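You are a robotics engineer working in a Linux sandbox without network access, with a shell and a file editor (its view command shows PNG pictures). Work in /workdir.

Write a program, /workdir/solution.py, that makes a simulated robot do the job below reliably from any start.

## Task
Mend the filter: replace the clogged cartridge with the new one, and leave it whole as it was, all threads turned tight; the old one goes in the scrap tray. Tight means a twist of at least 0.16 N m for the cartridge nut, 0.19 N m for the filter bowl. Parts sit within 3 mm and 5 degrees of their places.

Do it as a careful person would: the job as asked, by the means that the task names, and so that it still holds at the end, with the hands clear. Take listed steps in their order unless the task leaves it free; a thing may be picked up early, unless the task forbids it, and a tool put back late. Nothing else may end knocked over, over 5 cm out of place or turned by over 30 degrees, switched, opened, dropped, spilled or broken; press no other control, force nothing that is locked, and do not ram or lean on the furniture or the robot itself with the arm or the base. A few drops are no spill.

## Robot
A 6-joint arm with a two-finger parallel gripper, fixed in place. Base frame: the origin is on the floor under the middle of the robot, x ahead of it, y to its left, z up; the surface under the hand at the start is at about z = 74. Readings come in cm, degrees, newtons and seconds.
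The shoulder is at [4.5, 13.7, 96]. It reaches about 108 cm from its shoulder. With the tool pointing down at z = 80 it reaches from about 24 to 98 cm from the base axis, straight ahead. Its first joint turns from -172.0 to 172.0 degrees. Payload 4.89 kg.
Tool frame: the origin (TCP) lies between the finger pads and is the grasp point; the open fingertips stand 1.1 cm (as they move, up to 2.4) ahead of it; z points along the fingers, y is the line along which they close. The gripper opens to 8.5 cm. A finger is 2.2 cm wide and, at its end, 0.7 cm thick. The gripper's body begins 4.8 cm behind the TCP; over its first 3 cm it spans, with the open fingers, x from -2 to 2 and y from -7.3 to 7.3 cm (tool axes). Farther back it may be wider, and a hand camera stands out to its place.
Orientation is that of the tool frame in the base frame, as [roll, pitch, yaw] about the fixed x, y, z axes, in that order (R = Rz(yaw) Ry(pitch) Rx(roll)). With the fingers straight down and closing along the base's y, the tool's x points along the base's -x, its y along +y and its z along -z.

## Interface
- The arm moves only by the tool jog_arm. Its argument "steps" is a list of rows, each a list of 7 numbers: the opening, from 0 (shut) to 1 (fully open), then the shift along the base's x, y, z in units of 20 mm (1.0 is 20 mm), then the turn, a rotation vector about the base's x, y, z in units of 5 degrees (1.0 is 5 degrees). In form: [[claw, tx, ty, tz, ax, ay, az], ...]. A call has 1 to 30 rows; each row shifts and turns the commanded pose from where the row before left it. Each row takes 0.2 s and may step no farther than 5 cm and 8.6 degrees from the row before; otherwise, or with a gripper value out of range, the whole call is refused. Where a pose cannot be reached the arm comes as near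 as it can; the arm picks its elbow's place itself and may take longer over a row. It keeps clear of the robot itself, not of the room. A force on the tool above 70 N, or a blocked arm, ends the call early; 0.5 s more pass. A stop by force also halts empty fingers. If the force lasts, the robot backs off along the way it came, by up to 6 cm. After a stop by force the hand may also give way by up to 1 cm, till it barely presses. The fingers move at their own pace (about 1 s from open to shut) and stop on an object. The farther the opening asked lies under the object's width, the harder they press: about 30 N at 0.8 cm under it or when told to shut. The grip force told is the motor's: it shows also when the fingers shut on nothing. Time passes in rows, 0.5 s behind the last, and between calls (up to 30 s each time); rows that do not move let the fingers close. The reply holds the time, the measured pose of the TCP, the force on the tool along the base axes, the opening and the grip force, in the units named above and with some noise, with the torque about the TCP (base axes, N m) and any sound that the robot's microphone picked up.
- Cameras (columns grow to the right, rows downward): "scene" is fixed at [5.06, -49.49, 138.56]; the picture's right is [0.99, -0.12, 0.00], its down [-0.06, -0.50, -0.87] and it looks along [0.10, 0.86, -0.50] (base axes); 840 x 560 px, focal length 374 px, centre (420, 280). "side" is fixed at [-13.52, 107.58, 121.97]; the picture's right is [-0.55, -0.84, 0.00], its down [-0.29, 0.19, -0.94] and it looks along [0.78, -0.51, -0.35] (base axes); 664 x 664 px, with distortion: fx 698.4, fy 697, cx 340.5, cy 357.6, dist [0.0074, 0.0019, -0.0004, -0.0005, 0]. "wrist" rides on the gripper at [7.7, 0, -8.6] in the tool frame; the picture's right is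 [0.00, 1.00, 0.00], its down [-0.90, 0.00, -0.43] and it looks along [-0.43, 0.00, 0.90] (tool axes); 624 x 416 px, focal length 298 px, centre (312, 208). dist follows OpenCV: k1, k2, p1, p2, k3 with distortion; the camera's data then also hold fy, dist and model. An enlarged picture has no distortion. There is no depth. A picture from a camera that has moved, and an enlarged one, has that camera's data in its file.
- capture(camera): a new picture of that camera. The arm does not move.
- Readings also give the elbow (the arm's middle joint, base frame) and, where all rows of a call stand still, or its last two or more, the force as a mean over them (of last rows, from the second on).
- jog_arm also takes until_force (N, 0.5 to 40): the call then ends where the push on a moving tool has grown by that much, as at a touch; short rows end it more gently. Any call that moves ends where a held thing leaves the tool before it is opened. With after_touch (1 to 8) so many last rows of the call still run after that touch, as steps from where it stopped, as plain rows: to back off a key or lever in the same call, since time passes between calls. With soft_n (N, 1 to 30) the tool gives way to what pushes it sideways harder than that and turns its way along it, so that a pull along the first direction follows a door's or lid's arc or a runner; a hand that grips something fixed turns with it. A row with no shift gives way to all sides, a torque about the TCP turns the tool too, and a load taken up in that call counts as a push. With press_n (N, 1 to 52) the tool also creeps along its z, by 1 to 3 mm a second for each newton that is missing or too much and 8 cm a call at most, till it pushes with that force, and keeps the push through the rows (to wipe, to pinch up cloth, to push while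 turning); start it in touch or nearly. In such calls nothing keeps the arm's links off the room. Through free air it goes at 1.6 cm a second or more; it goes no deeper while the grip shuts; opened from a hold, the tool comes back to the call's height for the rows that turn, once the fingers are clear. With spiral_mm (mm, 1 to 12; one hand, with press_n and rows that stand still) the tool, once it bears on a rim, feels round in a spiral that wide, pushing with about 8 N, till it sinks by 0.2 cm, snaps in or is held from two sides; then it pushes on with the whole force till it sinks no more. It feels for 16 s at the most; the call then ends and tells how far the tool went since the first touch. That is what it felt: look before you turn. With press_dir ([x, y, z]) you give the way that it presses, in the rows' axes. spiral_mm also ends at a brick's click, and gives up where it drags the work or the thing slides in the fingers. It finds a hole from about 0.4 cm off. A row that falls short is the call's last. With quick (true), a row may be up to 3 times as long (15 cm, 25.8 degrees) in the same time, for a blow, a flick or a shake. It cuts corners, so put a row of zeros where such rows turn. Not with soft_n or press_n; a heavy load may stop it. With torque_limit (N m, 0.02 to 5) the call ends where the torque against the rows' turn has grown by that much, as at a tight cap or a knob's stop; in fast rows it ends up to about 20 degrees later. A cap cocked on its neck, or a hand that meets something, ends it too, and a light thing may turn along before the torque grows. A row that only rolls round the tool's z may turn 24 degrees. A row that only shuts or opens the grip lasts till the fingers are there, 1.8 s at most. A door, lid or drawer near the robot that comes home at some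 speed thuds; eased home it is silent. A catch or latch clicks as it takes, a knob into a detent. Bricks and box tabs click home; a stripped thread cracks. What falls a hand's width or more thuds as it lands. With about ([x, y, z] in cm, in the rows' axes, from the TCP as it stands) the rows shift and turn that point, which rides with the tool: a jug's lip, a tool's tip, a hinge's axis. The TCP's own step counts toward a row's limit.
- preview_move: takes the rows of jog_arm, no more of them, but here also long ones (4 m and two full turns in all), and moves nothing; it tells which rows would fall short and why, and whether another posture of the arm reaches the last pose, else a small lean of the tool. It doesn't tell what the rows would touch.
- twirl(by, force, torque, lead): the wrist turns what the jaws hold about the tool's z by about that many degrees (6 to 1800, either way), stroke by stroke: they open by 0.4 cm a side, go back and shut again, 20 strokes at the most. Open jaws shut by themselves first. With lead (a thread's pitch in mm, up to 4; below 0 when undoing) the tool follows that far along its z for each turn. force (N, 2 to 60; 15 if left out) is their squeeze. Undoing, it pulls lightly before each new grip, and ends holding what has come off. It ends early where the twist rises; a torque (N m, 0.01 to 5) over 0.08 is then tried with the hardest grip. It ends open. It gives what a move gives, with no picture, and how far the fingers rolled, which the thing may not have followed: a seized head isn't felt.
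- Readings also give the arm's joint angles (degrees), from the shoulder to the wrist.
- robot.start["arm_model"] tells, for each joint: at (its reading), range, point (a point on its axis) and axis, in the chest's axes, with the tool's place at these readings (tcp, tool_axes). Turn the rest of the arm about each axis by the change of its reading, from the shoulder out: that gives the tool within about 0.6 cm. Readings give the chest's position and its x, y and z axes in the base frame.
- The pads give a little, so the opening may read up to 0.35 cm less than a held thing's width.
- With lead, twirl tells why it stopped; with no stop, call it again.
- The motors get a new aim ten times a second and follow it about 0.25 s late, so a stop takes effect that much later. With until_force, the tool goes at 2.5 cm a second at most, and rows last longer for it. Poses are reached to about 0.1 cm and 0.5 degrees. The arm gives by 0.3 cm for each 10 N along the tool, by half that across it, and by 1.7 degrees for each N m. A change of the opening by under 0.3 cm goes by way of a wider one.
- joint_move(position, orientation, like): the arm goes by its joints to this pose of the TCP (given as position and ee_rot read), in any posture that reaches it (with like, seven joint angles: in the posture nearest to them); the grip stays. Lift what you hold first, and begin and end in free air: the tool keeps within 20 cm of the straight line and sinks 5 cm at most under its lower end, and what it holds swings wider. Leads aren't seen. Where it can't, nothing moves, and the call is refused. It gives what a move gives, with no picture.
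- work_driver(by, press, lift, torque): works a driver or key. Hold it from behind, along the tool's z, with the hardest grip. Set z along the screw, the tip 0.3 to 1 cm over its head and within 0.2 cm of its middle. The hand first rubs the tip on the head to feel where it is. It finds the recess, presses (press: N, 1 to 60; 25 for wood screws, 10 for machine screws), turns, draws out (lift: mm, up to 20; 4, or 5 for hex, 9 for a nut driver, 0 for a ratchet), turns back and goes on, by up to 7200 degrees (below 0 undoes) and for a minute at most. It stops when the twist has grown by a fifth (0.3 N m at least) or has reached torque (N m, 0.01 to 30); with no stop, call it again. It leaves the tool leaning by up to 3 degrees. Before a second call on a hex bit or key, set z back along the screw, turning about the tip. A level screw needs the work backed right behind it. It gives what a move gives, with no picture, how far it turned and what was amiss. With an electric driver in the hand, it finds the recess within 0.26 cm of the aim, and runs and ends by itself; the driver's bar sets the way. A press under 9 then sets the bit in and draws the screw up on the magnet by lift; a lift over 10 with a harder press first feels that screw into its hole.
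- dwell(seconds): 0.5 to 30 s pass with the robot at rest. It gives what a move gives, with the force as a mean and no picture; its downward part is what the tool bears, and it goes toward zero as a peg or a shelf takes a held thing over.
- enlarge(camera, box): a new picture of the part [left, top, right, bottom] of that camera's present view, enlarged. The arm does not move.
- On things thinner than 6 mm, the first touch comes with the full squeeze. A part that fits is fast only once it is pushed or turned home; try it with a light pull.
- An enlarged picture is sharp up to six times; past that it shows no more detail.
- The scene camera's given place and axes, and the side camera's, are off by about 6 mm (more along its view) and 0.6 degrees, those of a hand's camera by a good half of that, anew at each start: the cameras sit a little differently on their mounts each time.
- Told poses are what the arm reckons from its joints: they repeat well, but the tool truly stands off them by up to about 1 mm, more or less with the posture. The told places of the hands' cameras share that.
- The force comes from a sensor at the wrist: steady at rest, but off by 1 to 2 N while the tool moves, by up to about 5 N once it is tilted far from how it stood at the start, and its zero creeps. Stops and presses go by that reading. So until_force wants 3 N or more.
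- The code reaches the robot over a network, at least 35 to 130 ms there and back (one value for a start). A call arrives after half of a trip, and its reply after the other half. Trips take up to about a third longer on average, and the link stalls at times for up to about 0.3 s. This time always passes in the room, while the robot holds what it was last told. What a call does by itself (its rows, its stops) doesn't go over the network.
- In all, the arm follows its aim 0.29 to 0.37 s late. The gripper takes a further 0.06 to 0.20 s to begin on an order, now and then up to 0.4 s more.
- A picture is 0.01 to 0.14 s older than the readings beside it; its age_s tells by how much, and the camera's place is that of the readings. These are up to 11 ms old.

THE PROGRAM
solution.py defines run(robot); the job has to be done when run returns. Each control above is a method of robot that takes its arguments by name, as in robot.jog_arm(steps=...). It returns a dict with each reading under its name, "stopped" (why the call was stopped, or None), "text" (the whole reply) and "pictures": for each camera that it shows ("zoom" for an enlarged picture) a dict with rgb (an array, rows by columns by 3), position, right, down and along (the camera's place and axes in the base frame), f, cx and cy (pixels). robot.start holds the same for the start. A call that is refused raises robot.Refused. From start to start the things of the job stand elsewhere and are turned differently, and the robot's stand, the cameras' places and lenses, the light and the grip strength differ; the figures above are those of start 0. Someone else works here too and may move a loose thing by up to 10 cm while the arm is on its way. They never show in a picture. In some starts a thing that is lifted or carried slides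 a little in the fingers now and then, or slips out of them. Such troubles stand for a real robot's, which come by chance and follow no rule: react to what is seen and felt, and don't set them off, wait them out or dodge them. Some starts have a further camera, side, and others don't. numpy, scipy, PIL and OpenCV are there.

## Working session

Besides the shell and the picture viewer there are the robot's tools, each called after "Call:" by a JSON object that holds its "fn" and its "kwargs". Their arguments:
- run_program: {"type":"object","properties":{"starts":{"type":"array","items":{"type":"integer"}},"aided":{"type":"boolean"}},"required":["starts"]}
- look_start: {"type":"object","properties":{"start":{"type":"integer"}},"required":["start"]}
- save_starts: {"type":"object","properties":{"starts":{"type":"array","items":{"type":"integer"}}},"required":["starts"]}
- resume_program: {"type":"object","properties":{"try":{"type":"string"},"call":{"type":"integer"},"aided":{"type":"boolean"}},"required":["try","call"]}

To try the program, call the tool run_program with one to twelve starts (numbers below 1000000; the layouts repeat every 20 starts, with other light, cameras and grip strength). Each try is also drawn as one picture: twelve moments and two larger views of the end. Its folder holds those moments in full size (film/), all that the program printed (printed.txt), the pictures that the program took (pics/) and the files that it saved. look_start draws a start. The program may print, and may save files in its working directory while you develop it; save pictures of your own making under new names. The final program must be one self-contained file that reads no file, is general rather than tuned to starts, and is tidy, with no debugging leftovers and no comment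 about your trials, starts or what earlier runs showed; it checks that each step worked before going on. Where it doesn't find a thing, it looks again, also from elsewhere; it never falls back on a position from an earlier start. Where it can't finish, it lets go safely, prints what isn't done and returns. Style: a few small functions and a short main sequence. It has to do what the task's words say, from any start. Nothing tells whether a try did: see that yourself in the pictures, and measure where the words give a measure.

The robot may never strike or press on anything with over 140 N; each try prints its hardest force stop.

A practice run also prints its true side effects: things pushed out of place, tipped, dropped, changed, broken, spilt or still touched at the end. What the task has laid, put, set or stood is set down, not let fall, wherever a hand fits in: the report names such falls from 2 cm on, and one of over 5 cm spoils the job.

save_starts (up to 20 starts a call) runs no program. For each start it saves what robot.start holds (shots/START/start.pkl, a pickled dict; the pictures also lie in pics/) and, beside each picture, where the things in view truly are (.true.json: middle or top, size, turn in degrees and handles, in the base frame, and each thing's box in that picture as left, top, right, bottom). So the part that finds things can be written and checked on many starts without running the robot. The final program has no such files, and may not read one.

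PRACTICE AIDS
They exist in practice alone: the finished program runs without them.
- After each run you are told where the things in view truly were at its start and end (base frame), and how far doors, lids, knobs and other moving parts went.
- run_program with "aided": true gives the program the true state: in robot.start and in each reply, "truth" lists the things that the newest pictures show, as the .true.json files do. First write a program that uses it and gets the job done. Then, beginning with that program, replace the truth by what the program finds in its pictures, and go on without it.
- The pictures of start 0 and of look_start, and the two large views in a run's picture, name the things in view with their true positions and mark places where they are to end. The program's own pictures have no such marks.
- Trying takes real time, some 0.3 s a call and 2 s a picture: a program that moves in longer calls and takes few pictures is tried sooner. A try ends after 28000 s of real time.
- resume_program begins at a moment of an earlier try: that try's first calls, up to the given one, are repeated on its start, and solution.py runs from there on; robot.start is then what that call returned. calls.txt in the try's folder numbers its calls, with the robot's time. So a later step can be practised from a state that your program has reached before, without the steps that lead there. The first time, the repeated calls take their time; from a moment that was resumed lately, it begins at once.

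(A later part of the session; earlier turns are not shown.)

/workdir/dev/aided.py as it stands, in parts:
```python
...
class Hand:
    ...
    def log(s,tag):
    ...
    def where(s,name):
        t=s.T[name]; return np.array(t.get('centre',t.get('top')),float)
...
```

View /workdir/m.png

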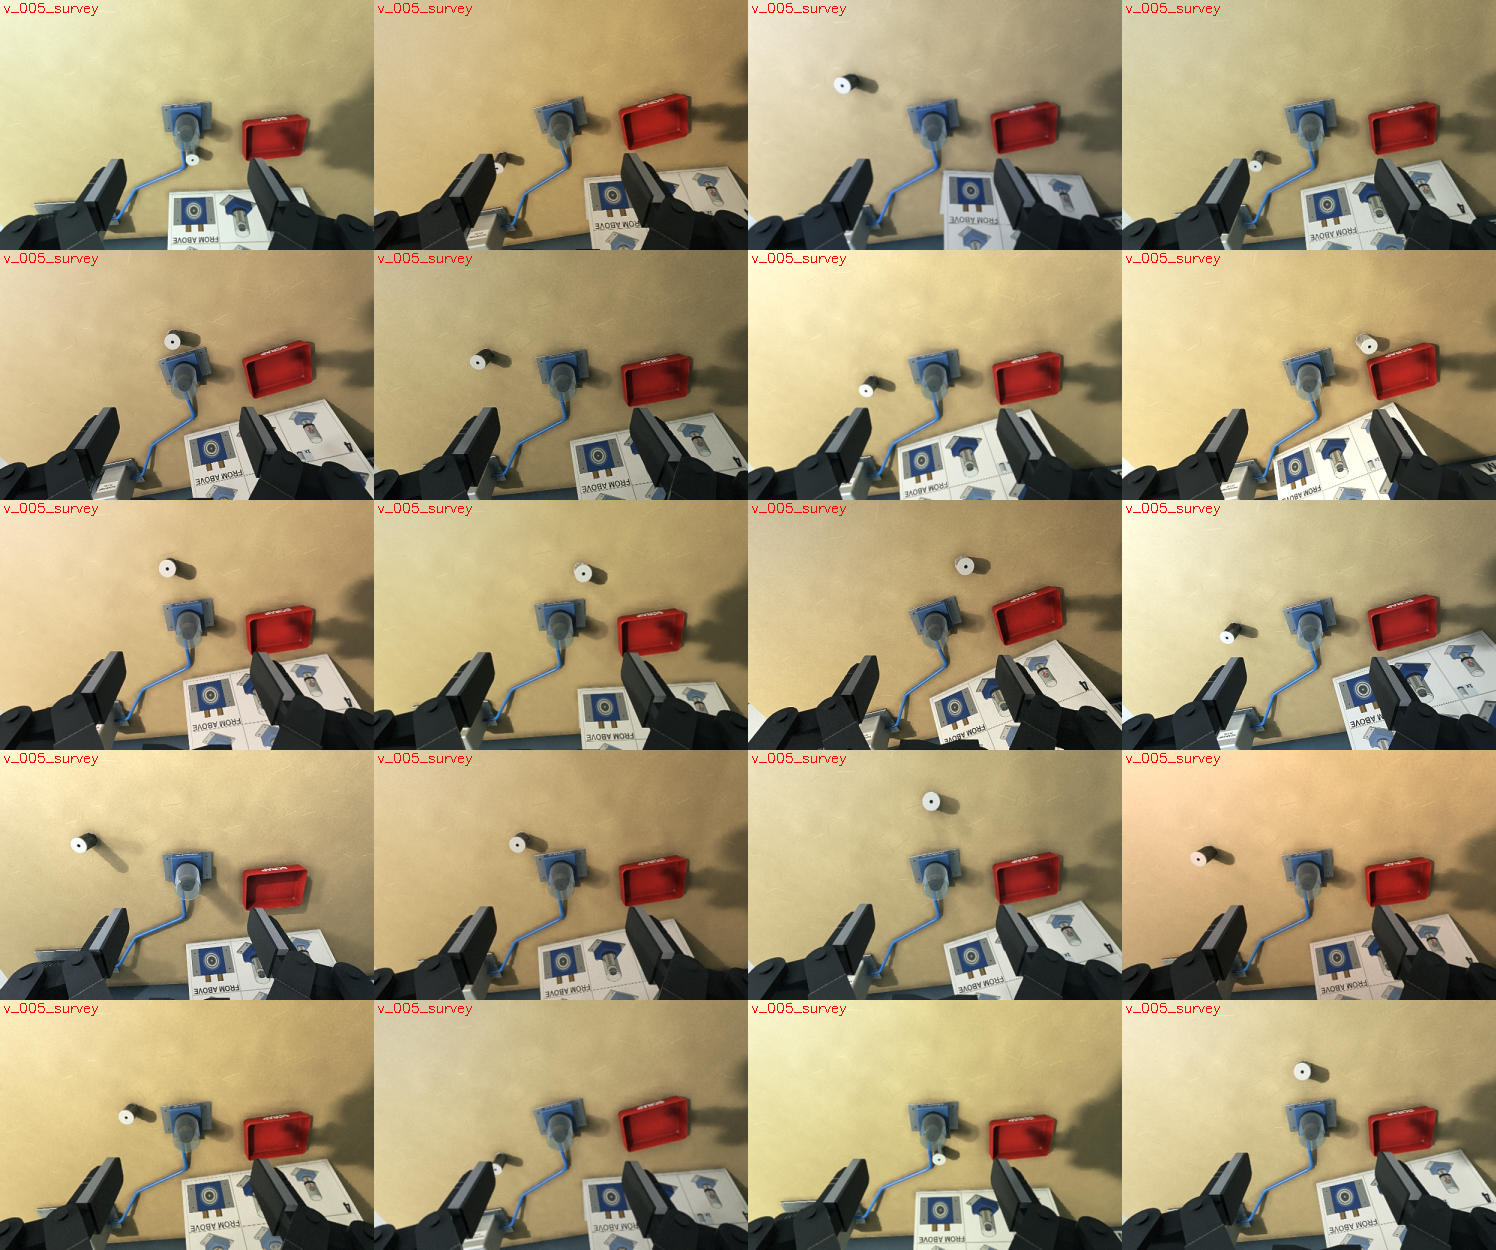

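```bash
cd /workdir && cat > dev/data.py <<'E'
import glob, json, cv2, numpy as np
def load(f):
    j=json.load(open(f[:-4]+'.json')); cam={k:(np.array(v) if isinstance(v,list) else v) for k,v in j['cam'].items()}
    cam['rgb']=cv2.imread(f)[...,::-1].copy(); return cam,j
def files(*pats): return sorted(f for p in pats for f in glob.glob(f'/workdir/runs/0[1-9]*/v_*{p}.png'))
def proj(cam,P):
    d=np.asarray(P)-cam['position']; z=d@cam['along']
    return np.stack([cam['cx']+cam['f']*(d@cam['right'])/z,cam['cy']+cam['f']*(d@cam['down'])/z],-1)
E
cat > dev/stats.py <<'E'
from data import *
import sys
a=np.linspace(0,2*np.pi,32)
def sil(cam,c,r,z0,z1):
    P=np.array([[c[0]+r*np.cos(t),c[1]+r*np.sin(t),z] for t in a for z in (z0,z1)])
    m=np.zeros((416,624),np.uint8); cv2.fillConvexPoly(m,cv2.convexHull(proj(cam,P).round().astype(np.int32)),1); return m>0
out={}
for tag,name,r,h in (('_cartridge','new cartridge',1.7,5.5),('_nut','cartridge nut',1.22,1.8),('_bowl','filter bowl',2.75,8.8),('old','clogged cartridge',1.7,5.5)):
  for f in (files('over'+tag,'hover'+tag) if tag!='old' else files('_old')):
    cam,j=load(f); t=j['truth'][name]; c=t['centre']; z0=c[2]-h/2
    x=np.log(cv2.GaussianBlur(cam['rgb'].astype(np.float32),(0,0),0.8)+4); b=np.median(x[:230].reshape(-1,3),0); d=x-b
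    cool=(d[...,2]-d[...,0])/(b[0]-b[2]); light=d[...,1]; red=(d[...,0]-d[...,1])/(b[0]-b[2])
    cap=sil(cam,c,r-0.3,z0+h,z0+h)&~sil(cam,c,0.6,z0+h,z0+h); side=sil(cam,c,r-0.35,z0+0.3,z0+h)&~sil(cam,c,r+0.2,z0+h,z0+h)
    ring=sil(cam,c,r+1.2,z0-0.5,z0+h+0.5)&~sil(cam,c,r+0.4,z0-0.2,z0+h+0.2)
    shadow=(light<-0.5)&~sil(cam,c,r+0.4,z0-0.2,z0+h+0.2)&ring
    for k,m in (('cap',cap),('side',side),('ring',ring),('shadow',shadow)):
        m=m.copy(); m[240:]=0
        if m.sum()>10: out.setdefault((name,k),[]).append([np.median(v[m]) for v in (cool,light,red)])
for k,v in out.items():
    print(k,len(v),*[f"{n}{np.percentile(np.array(v)[:,i],[0,10,50,90,100]).round(2).tolist()}" for i,n in enumerate(('cool','light','red'))])
E
cd dev && python stats.py
```

```text
('new cartridge', 'cap') 55 cool[0.61, 0.8, 0.94, 1.07, 1.23] light[0.05, 0.16, 0.21, 0.28, 0.35] red[-0.35, -0.29, -0.25, -0.2, -0.15]
('new cartridge', 'side') 55 cool[0.29, 0.48, 0.64, 0.78, 0.97] light[-0.81, -0.65, -0.28, -0.06, -0.03] red[-0.33, -0.25, -0.19, -0.14, -0.08]
('new cartridge', 'ring') 55 cool[-0.15, -0.1, -0.06, -0.0, 0.11] light[-0.41, -0.17, -0.09, -0.03, 0.03] red[-0.15, 0.0, 0.02, 0.04, 0.04]
('new cartridge', 'shadow') 49 cool[-0.15, -0.13, 0.01, 0.14, 0.23] light[-1.16, -0.94, -0.81, -0.65, -0.6] red[-0.22, -0.17, -0.06, 0.03, 0.09]
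('cartridge nut', 'cap') 44 cool[0.95, 1.17, 1.36, 1.78, 2.38] light[-1.59, -1.52, -1.37, -1.23, -1.18] red[-1.11, -0.78, -0.6, -0.47, -0.35]
('cartridge nut', 'ring') 44 cool[-0.15, -0.12, -0.07, -0.03, -0.01] light[-0.17, -0.12, -0.09, -0.04, -0.03] red[0.01, 0.02, 0.03, 0.05, 0.06]
('cartridge nut', 'shadow') 26 cool[-0.25, -0.14, 0.0, 0.17, 0.34] light[-0.96, -0.93, -0.84, -0.69, -0.62] red[-0.22, -0.15, -0.04, 0.06, 0.09]
('cartridge nut', 'side') 20 cool[-0.09, 0.24, 0.81, 0.98, 0.99] light[-1.51, -1.49, -1.41, -1.24, -0.87] red[-0.46, -0.45, -0.33, -0.13, 0.09]
('filter bowl', 'cap') 44 cool[0.51, 0.66, 0.85, 1.23, 1.38] light[-0.46, -0.44, -0.35, -0.21, -0.18] red[-0.63, -0.51, -0.37, -0.29, -0.22]
('filter bowl', 'side') 44 cool[0.72, 0.81, 1.0, 1.36, 1.79] light[-0.59, -0.52, -0.43, -0.29, -0.13] red[-0.67, -0.48, -0.36, -0.26, -0.22]
('filter bowl', 'ring') 44 cool[-0.1, -0.09, -0.04, -0.01, 0.0] light[-0.11, -0.09, -0.05, -0.02, 0.05] red[-0.0, 0.01, 0.02, 0.03, 0.04]
('filter bowl', 'shadow') 24 cool[-0.09, -0.07, 0.03, 0.16, 0.37] light[-0.97, -0.82, -0.67, -0.56, -0.53] red[-0.12, -0.08, -0.01, 0.03, 0.08]
('clogged cartridge', 'cap') 20 cool[0.03, 0.07, 0.1, 0.18, 0.27] light[-0.58, -0.57, -0.51, -0.47, -0.42] red[-0.03, 0.0, 0.04, 0.08, 0.08]
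('clogged cartridge', 'side') 20 cool[0.07, 0.15, 0.34, 0.57, 0.69] light[-2.14, -1.96, -1.78, -1.47, -1.43] red[-0.37, -0.25, -0.15, -0.02, 0.01]
('clogged cartridge', 'ring') 20 cool[1.04, 1.24, 2.15, 3.22, 4.01] light[-0.69, -0.68, -0.62, -0.56, -0.55] red[-1.8, -1.41, -0.86, -0.48, -0.35]
('clogged cartridge', 'shadow') 20 cool[2.02, 2.26, 2.62, 3.3, 4.29] light[-0.92, -0.79, -0.74, -0.71, -0.69] red[-2.01, -1.47, -1.19, -1.01, -0.87]
```

```bash
cd /workdir/dev && cat > vis.py <<'E'
from collections import namedtuple
import cv2, numpy as np
BENCH = 74.0
UP = np.array([0.0, 0.0, 1.0])
Part = namedtuple('Part', 'name shade width height grip seat pitch turns twist')
BOWL = Part('filter bowl', 'cool', 5.5, 8.8, 6.3, 3.4, 0.2, 3, 0.35)
NUT = Part('cartridge nut', 'black', 2.45, 1.8, 2.55, 8.9, 0.1, 6, 0.3)
OLD = Part('clogged cartridge', 'dark', 3.4, 5.5, 4.7, 3.4, 0, 0, 0)
NEW = OLD._replace(name='new cartridge', shade='pale')
def heading(degrees):
    angle = np.radians(degrees)
    return np.stack([np.cos(angle), np.sin(angle)], -1)
def ramp(values, none, full):
    return np.clip((values - none) / (full - none), 0, 1)
class View:
    def __init__(self, picture, opening=None):
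        self.eye = np.array(picture['position'], float)
        self.axes = np.array([picture[k] for k in ('right', 'down', 'along')], float)
        self.focal, self.centre = picture['f'], np.array([picture['cx'], picture['cy']])
        level = np.log(cv2.GaussianBlur(picture['rgb'].astype(np.float32), (0, 0), 0.8) + 4)
        red, green, blue = level.transpose(2, 0, 1)
        wood = (red - blue > 0.2) & (red - green < 0.4)
        warmth = np.median((red - blue)[wood]) if wood.any() else 0.4
        cool = 1 - (red - blue) / warmth
        light = green - (np.median(green[wood]) if wood.any() else 5)
        self.cool, self.light = cool, light
        self.shades = {
            'red': ramp(red - green, 0.5, 0.9),
            'blue': ramp(blue - red, 0.3, 0.6) * ramp(light, -2.2, -1.8),
            'cool': ramp(cool, 0.2, 0.6),
            'pale': ramp(cool, 0.15, 0.5) * ramp(cool, 1.9, 1.4),
            'black': ramp(light, -0.7, -1.1) * ramp(cool, 0.2, 0.7),
            'dark': ramp(light, -0.7, -1.2) * ramp(red - green, 0.9, 0.5),
            'bench': ramp(cool, 0.6, 0.4) * ramp(red - green, 0.9, 0.5) * ramp(light, -1.4, -1.2)}
        self.hidden = np.zeros(cool.shape, bool)
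        if opening is not None:
            rows, columns = np.indices(cool.shape)
            self.hidden = (rows > 236) & (abs(columns - self.centre[0]) > opening * 11.5)
    def pixels(self, points):
        local = (points - self.eye) @ self.axes.T
        return self.centre + self.focal * local[..., :2] / local[..., 2:]
    def ground(self, pixels, z):
        rays = np.c_[(pixels - self.centre) / self.focal, np.ones(len(pixels))] @ self.axes
        return self.eye + rays * (z - self.eye[2]) / rays[:, 2:]
    def sample(self, shade, pixels):
        image = np.pad(np.where(self.hidden, np.nan, self.shades[shade]), 1, constant_values=np.nan)
        column, row = np.moveaxis(np.clip(pixels.round() + 1, 0, np.array(image.shape[::-1]) - 1).astype(int), -1, 0)
        return image[row, column]
    def boxes(self, shade, size):
        mask = cv2.morphologyEx((self.shades[shade] > 0.5).astype(np.uint8), cv2.MORPH_CLOSE, np.ones((3, 3)))
        for contour in cv2.findContours(mask, cv2.RETR_EXTERNAL, cv2.CHAIN_APPROX_NONE)[0]:
            corners = self.ground(contour[:, 0], BENCH + 1.8)[:, :2].astype(np.float32)
            centre, sides, angle = cv2.minAreaRect(corners)
            if np.allclose(sorted(sides), size, atol=3):
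                yield np.array(centre), sides, angle
    def match(self, part, centres, axis):
        """How well the part's outline fits the picture, for each of these centres."""
        spokes = heading(np.arange(0, 360, 15))
        across = np.linalg.svd([axis])[2][1:]
        rim = spokes @ across * part.width / 2
        hull = np.r_[rim + axis * part.height / 2, rim - axis * part.height / 2]
        middles = self.pixels(centres)[:, None]
        support = ((self.pixels(centres[:, None] + hull) - middles) @ spokes.T).max(1)
        radii = (support[:, None] / np.maximum(spokes @ spokes.T, 1e-6)).min(2)[..., None]
        core, edge, beyond = (self.sample(part.shade, middles + spokes * radii * k) for k in (0.45, 0.85, 1.17))
        fits = core * np.clip(edge - beyond, 0, 1)
        return np.nansum(fits, 1) / np.maximum(np.isfinite(fits).sum(1), 0.8 * len(spokes))
    def candidates(self, part, axis):
        pixels = np.argwhere((self.shades[part.shade] * ~self.hidden)[::2, ::2] > 0.5)[:, ::-1] * 2
        return self.ground(pixels, BENCH + (part.height if axis[2] else part.width) / 2)
E
cat > evalv.py <<'E'
from data import *
from vis import *
import sys,time
res={}
for tag,part in (('_cartridge',NEW),('_nut',NUT),('_bowl',BOWL)):
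  for kind in ('over','hover')+(('survey',) if part is NEW else ()):
    R=[]
    for f in files(kind+(tag if kind!='survey' else '')):
        cam,j=load(f); v=View(cam,j['w']); t=j['truth'].get(part.name)
        if t is None: continue
        t=np.array(t['centre']); t0=time.time()
        C=v.candidates(part,UP); s=v.match(part,C,UP); d=np.linalg.norm(C[:,:2]-t[:2],axis=1)
        good=d<1.5; px=v.pixels(t).round()
        if good.any():
            top=good&(s>s[good].max()-0.05); e=np.linalg.norm(C[top].mean(0)[:2]-t[:2]); g=s[good].max()
        else: e=g=0
        bad=d>2.5; k=np.argmax(s*bad); R.append((g,e,s[k],time.time()-t0))
        if g<0.6 or s[k]>0.5 or e>0.5: print(f[14:],f'g{g:.2f} e{e:.2f} px{px} false{s[k]:.2f} at{v.pixels(C[k]).round()}')
    R=np.array(R); print('==',part.name,kind,len(R),*[f"{n}{np.percentile(R[:,i],[0,10,50,90,100]).round(2).tolist()}" for i,n in enumerate(('good','err','false','t'))])
E
python evalv.py
```

```text
014_start1/v_168_over_cartridge.png g1.00 e0.37 px[314. 166.] false0.66 at[336. 390.]
016_start13/v_135_over_cartridge.png g0.94 e0.41 px[313. 159.] false0.58 at[264. 312.]
016_start4/v_141_over_cartridge.png g1.00 e0.23 px[311. 168.] false0.59 at[380. 384.]
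016_start5/v_135_over_cartridge.png g0.93 e0.78 px[313. 161.] false0.76 at[346. 388.]
016_start5/v_137_over_cartridge.png g0.97 e0.69 px[313. 169.] false0.49 at[222. 202.]
016_start6/v_136_over_cartridge.png g1.00 e0.30 px[313. 168.] false0.55 at[584. 154.]
016_start7/v_134_over_cartridge.png g0.99 e0.15 px[312. 159.] false0.55 at[404. 346.]
016_start7/v_136_over_cartridge.png g1.00 e0.17 px[313. 166.] false0.62 at[242. 366.]
016_start8/v_138_over_cartridge.png g1.00 e0.40 px[313. 168.] false0.60 at[216. 338.]
017_start11/v_137_over_cartridge.png g0.93 e0.52 px[313. 156.] false0.71 at[314. 398.]
017_start16/v_136_over_cartridge.png g0.97 e0.01 px[311. 155.] false0.78 at[374. 390.]
017_start16/v_138_hover_cartridge.png g0.92 e0.09 px[309. 219.] false0.59 at[542. 176.]
017_start17/v_139_over_cartridge.png g1.00 e0.07 px[312. 158.] false0.55 at[356. 264.]
017_start33/v_136_over_cartridge.png g0.93 e0.56 px[313. 155.] false0.57 at[262. 298.]
017_start33/v_138_hover_cartridge.png g0.98 e0.58 px[313. 222.] false0.49 at[318.  18.]
017_start9/v_137_over_cartridge.png g1.00 e0.37 px[311. 156.] false0.82 at[360. 390.]
017_start9/v_139_hover_cartridge.png g1.00 e0.38 px[402. 156.] false0.51 at[220.  50.]
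017_start9/v_143_over_cartridge.png g1.00 e0.42 px[312. 155.] false0.55 at[350. 410.]
== new cartridge over 44 good[0.8, 0.93, 0.99, 1.0, 1.0] err[0.01, 0.09, 0.32, 0.51, 0.78] false[0.25, 0.28, 0.47, 0.65, 0.82] t[0.02, 0.03, 0.08, 0.12, 0.18]
017_start16/v_138_hover_cartridge.png g0.92 e0.09 px[309. 219.] false0.59 at[542. 176.]
017_start33/v_138_hover_cartridge.png g0.98 e0.58 px[313. 222.] false0.49 at[318.  18.]
017_start9/v_139_hover_cartridge.png g1.00 e0.38 px[402. 156.] false0.51 at[220.  50.]
== new cartridge hover 13 good[0.92, 0.95, 1.0, 1.0, 1.0] err[0.04, 0.09, 0.29, 0.42, 0.58] false[0.25, 0.26, 0.31, 0.51, 0.59] t[0.02, 0.02, 0.04, 0.1, 0.13]Traceback (most recent call last):
  File "/workdir/dev/evalv.py", line 9, in <module>
    cam,j=load(f); v=View(cam,j['w']); t=j['truth'].get(part.name)
          ~~~~^^^
  File "/workdir/dev/data.py", line 3, in load
    j=json.load(open(f[:-4]+'.json')); cam={k:(np.array(v) if isinstance(v,list) else v) for k,v in j['cam'].items()}
                ~~~~^^^^^^^^^^^^^^^^
FileNotFoundError: [Errno 2] No such file or directory: '/workdir/runs/013_start1/v_003_survey.json'
```

```bash
cd /workdir/dev && sed -i "s#for f in glob.glob(f'/workdir/runs/0\[1-9\]\*/v_\*{p}.png'))#for f in glob.glob(f'/workdir/runs/0[1-9]*/v_*{p}.png') if os.path.exists(f[:-4]+'.json'))#; s/^import glob,/import os, glob,/" data.py && python evalv.py | tail -n +24
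```

```text
014_start1/v_003_survey.png g0.77 e0.49 px[249. 266.] false0.63 at[310. 334.]
014_start1/v_005_survey.png g0.63 e0.52 px[237. 265.] false0.63 at[308. 342.]
016_start13/v_003_survey.png g0.58 e0.82 px[319. 251.] false0.59 at[294. 322.]
016_start13/v_005_survey.png g0.60 e0.43 px[320. 254.] false0.64 at[292. 334.]
016_start2/v_003_survey.png g0.49 e0.49 px[230. 294.] false0.50 at[352. 326.]
016_start2/v_005_survey.png g0.00 e0.00 px[211. 270.] false0.48 at[362. 312.]
016_start3/v_005_survey.png g0.60 e0.41 px[169. 136.] false0.54 at[334. 298.]
016_start4/v_003_survey.png g0.86 e0.18 px[241. 288.] false0.58 at[336. 344.]
016_start4/v_005_survey.png g0.77 e0.16 px[225. 267.] false0.61 at[308. 330.]
016_start5/v_003_survey.png g0.71 e0.83 px[298. 233.] false0.60 at[342. 360.]
016_start5/v_005_survey.png g0.93 e0.88 px[294. 146.] false0.56 at[318. 322.]
016_start6/v_003_survey.png g0.17 e0.73 px[212. 245.] false0.52 at[332. 356.]
016_start6/v_005_survey.png g0.60 e0.23 px[182. 180.] false0.57 at[338. 332.]
016_start7/v_003_survey.png g0.72 e0.71 px[221. 232.] false0.58 at[292. 336.]
016_start7/v_005_survey.png g0.58 e0.23 px[204. 224.] false0.57 at[290. 346.]
016_start8/v_003_survey.png g0.98 e0.55 px[394. 152.] false0.59 at[290. 338.]
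016_start8/v_005_survey.png g0.99 e0.53 px[408. 152.] false0.65 at[288. 358.]
017_start10/v_005_survey.png g0.87 e0.09 px[279. 113.] false0.54 at[316. 316.]
017_start11/v_003_survey.png g0.87 e0.38 px[340. 202.] false0.54 at[342. 352.]
017_start11/v_005_survey.png g0.99 e0.51 px[349. 122.] false0.62 at[350. 330.]
017_start12/v_003_survey.png g0.99 e0.32 px[349. 154.] false0.64 at[338. 342.]
017_start12/v_005_survey.png g1.00 e0.30 px[360. 106.] false0.67 at[344. 342.]
017_start14/v_003_survey.png g0.00 e0.00 px[207. 256.] false0.63 at[356. 326.]
017_start14/v_005_survey.png g0.66 e0.40 px[181. 220.] false0.64 at[364. 308.]
017_start15/v_003_survey.png g0.83 e0.14 px[170. 166.] false0.61 at[346. 332.]
017_start15/v_005_survey.png g0.83 e0.21 px[141. 153.] false0.60 at[320. 336.]
017_start16/v_003_survey.png g0.80 e0.34 px[253. 139.] false0.54 at[286. 312.]
017_start16/v_005_survey.png g0.88 e0.34 px[244. 153.] false0.62 at[284. 340.]
017_start17/v_003_survey.png g0.98 e0.08 px[306. 152.] false0.52 at[360. 352.]
017_start17/v_005_survey.png g0.99 e0.21 px[304.  84.] false0.61 at[338. 336.]
017_start18/v_003_survey.png g0.44 e0.88 px[170. 188.] false0.47 at[354. 334.]
017_start18/v_005_survey.png g0.41 e0.94 px[142. 175.] false0.57 at[324. 336.]
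017_start19/v_003_survey.png g0.73 e0.78 px[239. 246.] false0.50 at[338. 348.]
017_start19/v_005_survey.png g0.66 e0.63 px[218. 187.] false0.50 at[312. 314.]
017_start22/v_003_survey.png g0.65 e0.88 px[230. 293.] false0.51 at[350. 328.]
017_start22/v_005_survey.png g0.01 e1.08 px[211. 269.] false0.47 at[398. 330.]
017_start33/v_003_survey.png g0.68 e0.74 px[320. 251.] false0.62 at[292. 322.]
017_start33/v_005_survey.png g0.67 e0.81 px[321. 254.] false0.54 at[288. 334.]
017_start9/v_003_survey.png g0.88 e0.25 px[301. 142.] false0.58 at[332. 310.]
017_start9/v_005_survey.png g0.92 e0.46 px[299. 118.] false0.60 at[336. 318.]
== new cartridge survey 42 good[0.0, 0.41, 0.74, 0.99, 1.0] err[0.0, 0.1, 0.44, 0.87, 1.08] false[0.47, 0.5, 0.58, 0.64, 0.67] t[0.03, 0.06, 0.09, 0.13, 0.18]
016_start3/v_156_over_nut.png g0.73 e0.45 px[312. 156.] false0.62 at[372. 312.]
016_start3/v_158_over_nut.png g0.82 e0.62 px[311. 162.] false0.59 at[240. 324.]
016_start5/v_155_over_nut.png g0.83 e0.74 px[313. 155.] false0.40 at[348. 412.]
016_start5/v_157_over_nut.png g0.88 e0.71 px[313. 162.] false0.58 at[ 98. 200.]
016_start8/v_157_over_nut.png g0.72 e0.54 px[312. 156.] false0.14 at[472. 236.]
016_start8/v_159_over_nut.png g0.79 e0.61 px[312. 161.] false0.16 at[358. 314.]
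017_start12/v_158_hover_nut.png g0.62 e0.50 px[311. 239.] false0.24 at[270. 414.]
017_start33/v_157_over_nut.png g0.73 e0.51 px[313. 149.] false0.31 at[464. 228.]
017_start33/v_159_hover_nut.png g0.76 e0.55 px[313. 239.] false0.06 at[310. 414.]
== cartridge nut over 34 good[0.6, 0.7, 0.81, 0.98, 1.0] err[0.09, 0.14, 0.34, 0.59, 0.74] false[0.04, 0.08, 0.23, 0.44, 0.62] t[0.0, 0.0, 0.01, 0.01, 0.02]
017_start12/v_158_hover_nut.png g0.62 e0.50 px[311. 239.] false0.24 at[270. 414.]
017_start33/v_159_hover_nut.png g0.76 e0.55 px[313. 239.] false0.06 at[310. 414.]
== cartridge nut hover 10 good[0.62, 0.74, 0.94, 0.99, 1.0] err[0.09, 0.17, 0.34, 0.51, 0.55] false[0.04, 0.06, 0.09, 0.25, 0.38] t[0.01, 0.01, 0.01, 0.02, 0.03]
016_start2/v_218_over_bowl.png g0.62 e0.56 px[312. 167.] false0.47 at[336. 282.]
016_start5/v_218_over_bowl.png g0.98 e0.59 px[313. 166.] false0.43 at[408. 284.]
016_start5/v_220_over_bowl.png g0.99 e0.57 px[313. 174.] false0.45 at[308. 336.]
017_start11/v_216_over_bowl.png g0.92 e0.62 px[313. 161.] false0.47 at[404. 266.]
017_start11/v_218_hover_bowl.png g0.95 e0.61 px[314. 212.] false0.45 at[306. 386.]
017_start9/v_228_over_bowl.png g1.00 e0.55 px[312. 161.] false0.42 at[406. 236.]
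017_start9/v_230_hover_bowl.png g0.99 e0.50 px[310. 210.] false0.42 at[314. 382.]
== filter bowl over 34 good[0.62, 0.92, 0.99, 1.0, 1.0] err[0.02, 0.09, 0.23, 0.56, 0.62] false[0.29, 0.35, 0.42, 0.46, 0.47] t[0.03, 0.03, 0.05, 0.09, 0.12]
017_start11/v_218_hover_bowl.png g0.95 e0.61 px[314. 212.] false0.45 at[306. 386.]
017_start9/v_230_hover_bowl.png g0.99 e0.50 px[310. 210.] false0.42 at[314. 382.]
== filter bowl hover 10 good[0.8, 0.93, 0.99, 1.0, 1.0] err[0.06, 0.09, 0.18, 0.51, 0.61] false[0.29, 0.3, 0.37, 0.42, 0.45] t[0.04, 0.04, 0.05, 0.06, 0.07]
```

```bash
cd /workdir/dev && python - <<'E'
s=open('vis.py').read()
s=s.replace("""        return np.nansum(fits, 1) / np.maximum(np.isfinite(fits).sum(1), 0.8 * len(spokes))
""","""        around = np.nan_to_num(self.sample('ground', middles + spokes * radii * 1.4), nan=0.3).mean(1)
        return np.nansum(fits, 1) / np.maximum(np.isfinite(fits).sum(1), 0.8 * len(spokes)) * ramp(around, 0.2, 0.5)
""").replace("""            'bench':""","""            'ground': ramp(cool, 0.6, 0.4),
            'bench':""").replace("'pale': ramp(cool, 0.15, 0.5) * ramp(cool, 1.9, 1.4),","'pale': ramp(cool + 0.4 * ramp(light, -0.9, -1.3), 0.15, 0.5) * ramp(cool, 1.9, 1.4),")
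open('vis.py','w').write(s)
E
sed -i 's/if g<0.6 or s\[k\]>0.5 or e>0.5/if g<0.65 or s[k]>0.45 or e>0.9/' evalv.py; python evalv.py
```

```text
016_start13/v_135_over_cartridge.png g0.89 e0.41 px[313. 159.] false0.58 at[264. 312.]
016_start5/v_135_over_cartridge.png g0.85 e0.63 px[313. 161.] false0.76 at[346. 388.]
016_start5/v_137_over_cartridge.png g0.95 e0.66 px[313. 169.] false0.54 at[288.  36.]
016_start6/v_136_over_cartridge.png g1.00 e0.30 px[313. 168.] false0.55 at[582. 154.]
016_start7/v_134_over_cartridge.png g0.92 e0.09 px[312. 159.] false0.55 at[404. 346.]
016_start7/v_136_over_cartridge.png g1.00 e0.17 px[313. 166.] false0.52 at[246. 352.]
016_start8/v_136_over_cartridge.png g0.99 e0.49 px[313. 160.] false0.49 at[190.  50.]
016_start8/v_138_over_cartridge.png g1.00 e0.40 px[313. 168.] false0.56 at[216. 338.]
017_start11/v_137_over_cartridge.png g0.78 e0.54 px[313. 156.] false0.71 at[314. 398.]
017_start12/v_136_over_cartridge.png g0.94 e0.34 px[311. 156.] false0.50 at[284. 240.]
017_start16/v_136_over_cartridge.png g0.97 e0.05 px[311. 155.] false0.78 at[374. 390.]
017_start16/v_138_hover_cartridge.png g0.91 e0.11 px[309. 219.] false0.59 at[542. 176.]
017_start17/v_139_over_cartridge.png g1.00 e0.07 px[312. 158.] false0.54 at[356. 264.]
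017_start17/v_145_over_cartridge.png g1.00 e0.04 px[317. 159.] false0.47 at[302. 252.]
017_start33/v_136_over_cartridge.png g0.82 e0.56 px[313. 155.] false0.57 at[262. 298.]
017_start9/v_137_over_cartridge.png g0.96 e0.38 px[311. 156.] false0.82 at[360. 390.]
017_start9/v_139_hover_cartridge.png g1.00 e0.38 px[402. 156.] false0.61 at[230.  54.]
017_start9/v_143_over_cartridge.png g0.97 e0.47 px[312. 155.] false0.52 at[350. 410.]
017_start9/v_145_hover_cartridge.png g1.00 e0.41 px[310. 222.] false0.50 at[108.  90.]
== new cartridge over 44 good[0.78, 0.82, 0.97, 1.0, 1.0] err[0.04, 0.08, 0.31, 0.53, 0.66] false[0.2, 0.27, 0.42, 0.6, 0.82] t[0.02, 0.03, 0.07, 0.13, 0.16]
017_start16/v_138_hover_cartridge.png g0.91 e0.11 px[309. 219.] false0.59 at[542. 176.]
017_start9/v_139_hover_cartridge.png g1.00 e0.38 px[402. 156.] false0.61 at[230.  54.]
017_start9/v_145_hover_cartridge.png g1.00 e0.41 px[310. 222.] false0.50 at[108.  90.]
== new cartridge hover 13 good[0.89, 0.92, 1.0, 1.0, 1.0] err[0.04, 0.1, 0.29, 0.42, 0.58] false[0.25, 0.26, 0.31, 0.57, 0.61] t[0.02, 0.02, 0.03, 0.1, 0.11]
014_start1/v_003_survey.png g0.79 e0.77 px[249. 266.] false0.63 at[310. 334.]
014_start1/v_005_survey.png g0.64 e0.65 px[237. 265.] false0.63 at[308. 342.]
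016_start13/v_003_survey.png g0.51 e0.82 px[319. 251.] false0.59 at[294. 322.]
016_start13/v_005_survey.png g0.45 e0.69 px[320. 254.] false0.64 at[292. 334.]
016_start2/v_003_survey.png g0.54 e0.31 px[230. 294.] false0.50 at[352. 326.]
016_start2/v_005_survey.png g0.12 e0.92 px[211. 270.] false0.48 at[362. 312.]
016_start3/v_003_survey.png g0.76 e0.44 px[199. 189.] false0.50 at[330. 312.]
016_start3/v_005_survey.png g0.59 e0.50 px[169. 136.] false0.54 at[334. 298.]
016_start4/v_003_survey.png g0.83 e0.18 px[241. 288.] false0.48 at[308. 338.]
016_start4/v_005_survey.png g0.76 e0.29 px[225. 267.] false0.61 at[308. 330.]
016_start5/v_003_survey.png g0.70 e0.95 px[298. 233.] false0.55 at[316. 354.]
016_start5/v_005_survey.png g0.81 e0.88 px[294. 146.] false0.56 at[318. 322.]
016_start6/v_003_survey.png g0.27 e0.74 px[212. 245.] false0.52 at[332. 356.]
016_start6/v_005_survey.png g0.69 e0.26 px[182. 180.] false0.57 at[338. 332.]
016_start7/v_003_survey.png g0.70 e0.42 px[221. 232.] false0.48 at[264. 334.]
016_start7/v_005_survey.png g0.60 e0.26 px[204. 224.] false0.49 at[258. 344.]
016_start8/v_003_survey.png g0.98 e0.55 px[394. 152.] false0.49 at[334. 176.]
016_start8/v_005_survey.png g0.99 e0.53 px[408. 152.] false0.49 at[336. 180.]
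017_start10/v_003_survey.png g0.81 e0.13 px[282. 105.] false0.48 at[314. 286.]
017_start10/v_005_survey.png g0.79 e0.23 px[279. 113.] false0.54 at[316. 316.]
017_start11/v_003_survey.png g0.80 e0.38 px[340. 202.] false0.54 at[342. 352.]
017_start11/v_005_survey.png g0.91 e0.51 px[349. 122.] false0.62 at[350. 330.]
017_start12/v_003_survey.png g0.97 e0.32 px[349. 154.] false0.48 at[332. 206.]
017_start12/v_005_survey.png g1.00 e0.30 px[360. 106.] false0.57 at[314. 340.]
017_start14/v_003_survey.png g0.00 e0.00 px[207. 256.] false0.63 at[356. 326.]
017_start14/v_005_survey.png g0.69 e0.25 px[181. 220.] false0.64 at[364. 308.]
017_start15/v_003_survey.png g0.83 e0.11 px[170. 166.] false0.55 at[318. 324.]
017_start15/v_005_survey.png g0.83 e0.19 px[141. 153.] false0.60 at[320. 336.]
017_start16/v_003_survey.png g0.84 e0.34 px[253. 139.] false0.54 at[286. 312.]
017_start16/v_005_survey.png g0.89 e0.34 px[244. 153.] false0.62 at[284. 340.]
017_start17/v_003_survey.png g0.98 e0.08 px[306. 152.] false0.51 at[334. 344.]
017_start17/v_005_survey.png g0.99 e0.21 px[304.  84.] false0.61 at[338. 336.]
017_start18/v_003_survey.png g0.62 e0.78 px[170. 188.] false0.45 at[322. 326.]
017_start18/v_005_survey.png g0.60 e0.66 px[142. 175.] false0.57 at[324. 336.]
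017_start19/v_003_survey.png g0.74 e0.78 px[239. 246.] false0.47 at[334. 252.]
017_start19/v_005_survey.png g0.70 e0.63 px[218. 187.] false0.50 at[312. 314.]
017_start22/v_003_survey.png g0.66 e0.89 px[230. 293.] false0.51 at[350. 328.]
017_start22/v_005_survey.png g0.05 e0.83 px[211. 269.] false0.45 at[358. 312.]
017_start33/v_003_survey.png g0.54 e0.74 px[320. 251.] false0.62 at[292. 322.]
017_start33/v_005_survey.png g0.57 e0.70 px[321. 254.] false0.54 at[288. 334.]
017_start9/v_003_survey.png g0.85 e0.25 px[301. 142.] false0.58 at[332. 310.]
017_start9/v_005_survey.png g0.86 e0.51 px[299. 118.] false0.60 at[336. 318.]
== new cartridge survey 42 good[0.0, 0.46, 0.75, 0.98, 1.0] err[0.0, 0.18, 0.47, 0.83, 0.95] false[0.45, 0.48, 0.54, 0.63, 0.64] t[0.04, 0.06, 0.1, 0.14, 0.19]
016_start2/v_158_over_nut.png g0.60 e0.19 px[311. 154.] false0.14 at[470. 232.]
016_start3/v_156_over_nut.png g0.73 e0.45 px[312. 156.] false0.62 at[372. 312.]
016_start3/v_158_over_nut.png g0.82 e0.62 px[311. 162.] false0.59 at[240. 324.]
017_start12/v_158_hover_nut.png g0.62 e0.50 px[311. 239.] false0.24 at[270. 414.]
== cartridge nut over 34 good[0.6, 0.7, 0.81, 0.98, 1.0] err[0.09, 0.14, 0.34, 0.59, 0.74] false[0.04, 0.08, 0.17, 0.41, 0.62] t[0.0, 0.0, 0.01, 0.01, 0.03]
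017_start12/v_158_hover_nut.png g0.62 e0.50 px[311. 239.] false0.24 at[270. 414.]
== cartridge nut hover 10 good[0.62, 0.74, 0.94, 0.99, 1.0] err[0.09, 0.17, 0.34, 0.51, 0.55] false[0.04, 0.06, 0.09, 0.25, 0.34] t[0.01, 0.01, 0.01, 0.02, 0.03]
016_start2/v_218_over_bowl.png g0.62 e0.56 px[312. 167.] false0.47 at[336. 282.]
016_start8/v_217_over_bowl.png g0.97 e0.11 px[313. 166.] false0.45 at[336. 288.]
017_start11/v_216_over_bowl.png g0.92 e0.62 px[313. 161.] false0.47 at[404. 266.]
017_start11/v_218_hover_bowl.png g0.95 e0.61 px[314. 212.] false0.45 at[306. 386.]
017_start14/v_222_over_bowl.png g1.00 e0.09 px[311. 160.] false0.47 at[384. 404.]
017_start17/v_226_over_bowl.png g1.00 e0.21 px[311. 161.] false0.47 at[408. 270.]
== filter bowl over 34 good[0.62, 0.92, 0.99, 1.0, 1.0] err[0.02, 0.09, 0.23, 0.56, 0.62] false[0.29, 0.35, 0.42, 0.46, 0.47] t[0.03, 0.03, 0.05, 0.09, 0.12]
017_start11/v_218_hover_bowl.png g0.95 e0.61 px[314. 212.] false0.45 at[306. 386.]
== filter bowl hover 10 good[0.8, 0.93, 0.99, 1.0, 1.0] err[0.06, 0.09, 0.18, 0.51, 0.61] false[0.29, 0.3, 0.37, 0.42, 0.45] t[0.04, 0.04, 0.05, 0.05, 0.07]
```

```bash
cd /workdir/dev && cat > showv.py <<'E'
from data import *
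from vis import *
import sys
rows=[]
for a in sys.argv[1:]:
    f,p=a.split(':'); part={'new':NEW,'nut':NUT,'bowl':BOWL,'old':OLD}[p]
    cam,j=load(glob.glob('/workdir/runs/'+f+'*png')[0]); v=View(cam,j['w'])
    im=cam['rgb'][...,::-1].copy(); sh=v.shades[part.shade]
    m=(np.dstack([v.hidden*0.5,sh,v.shades['ground']*0.4])*255).astype(np.uint8)
    C=v.candidates(part,UP); s=v.match(part,C,UP)
    for _ in range(3):
        k=s.argmax(); px=v.pixels(C[k]).astype(int); cv2.putText(im,f'{s[k]:.2f}',tuple(px),0,0.5,(255,0,255),2); s[np.linalg.norm(C-C[k],axis=1)<3]=0
    rows.append(np.hstack([im,m]))
if len(rows)%2: rows.append(rows[0]*0)
cv2.imwrite('../m.png',cv2.resize(np.vstack([np.hstack(rows[i:i+2]) for i in range(0,len(rows),2)]),None,fx=0.7,fy=0.7,interpolation=cv2.INTER_AREA))
E
python showv.py 017_start9/v_137:new 017_start16/v_136:new 017_start12/v_005:new 017_start9/v_139:new 016_start3/v_156:nut 017_start12/v_158:nut 016_start2/v_218:bowl 016_start2/v_158:nut
```

```text
(no output)
```

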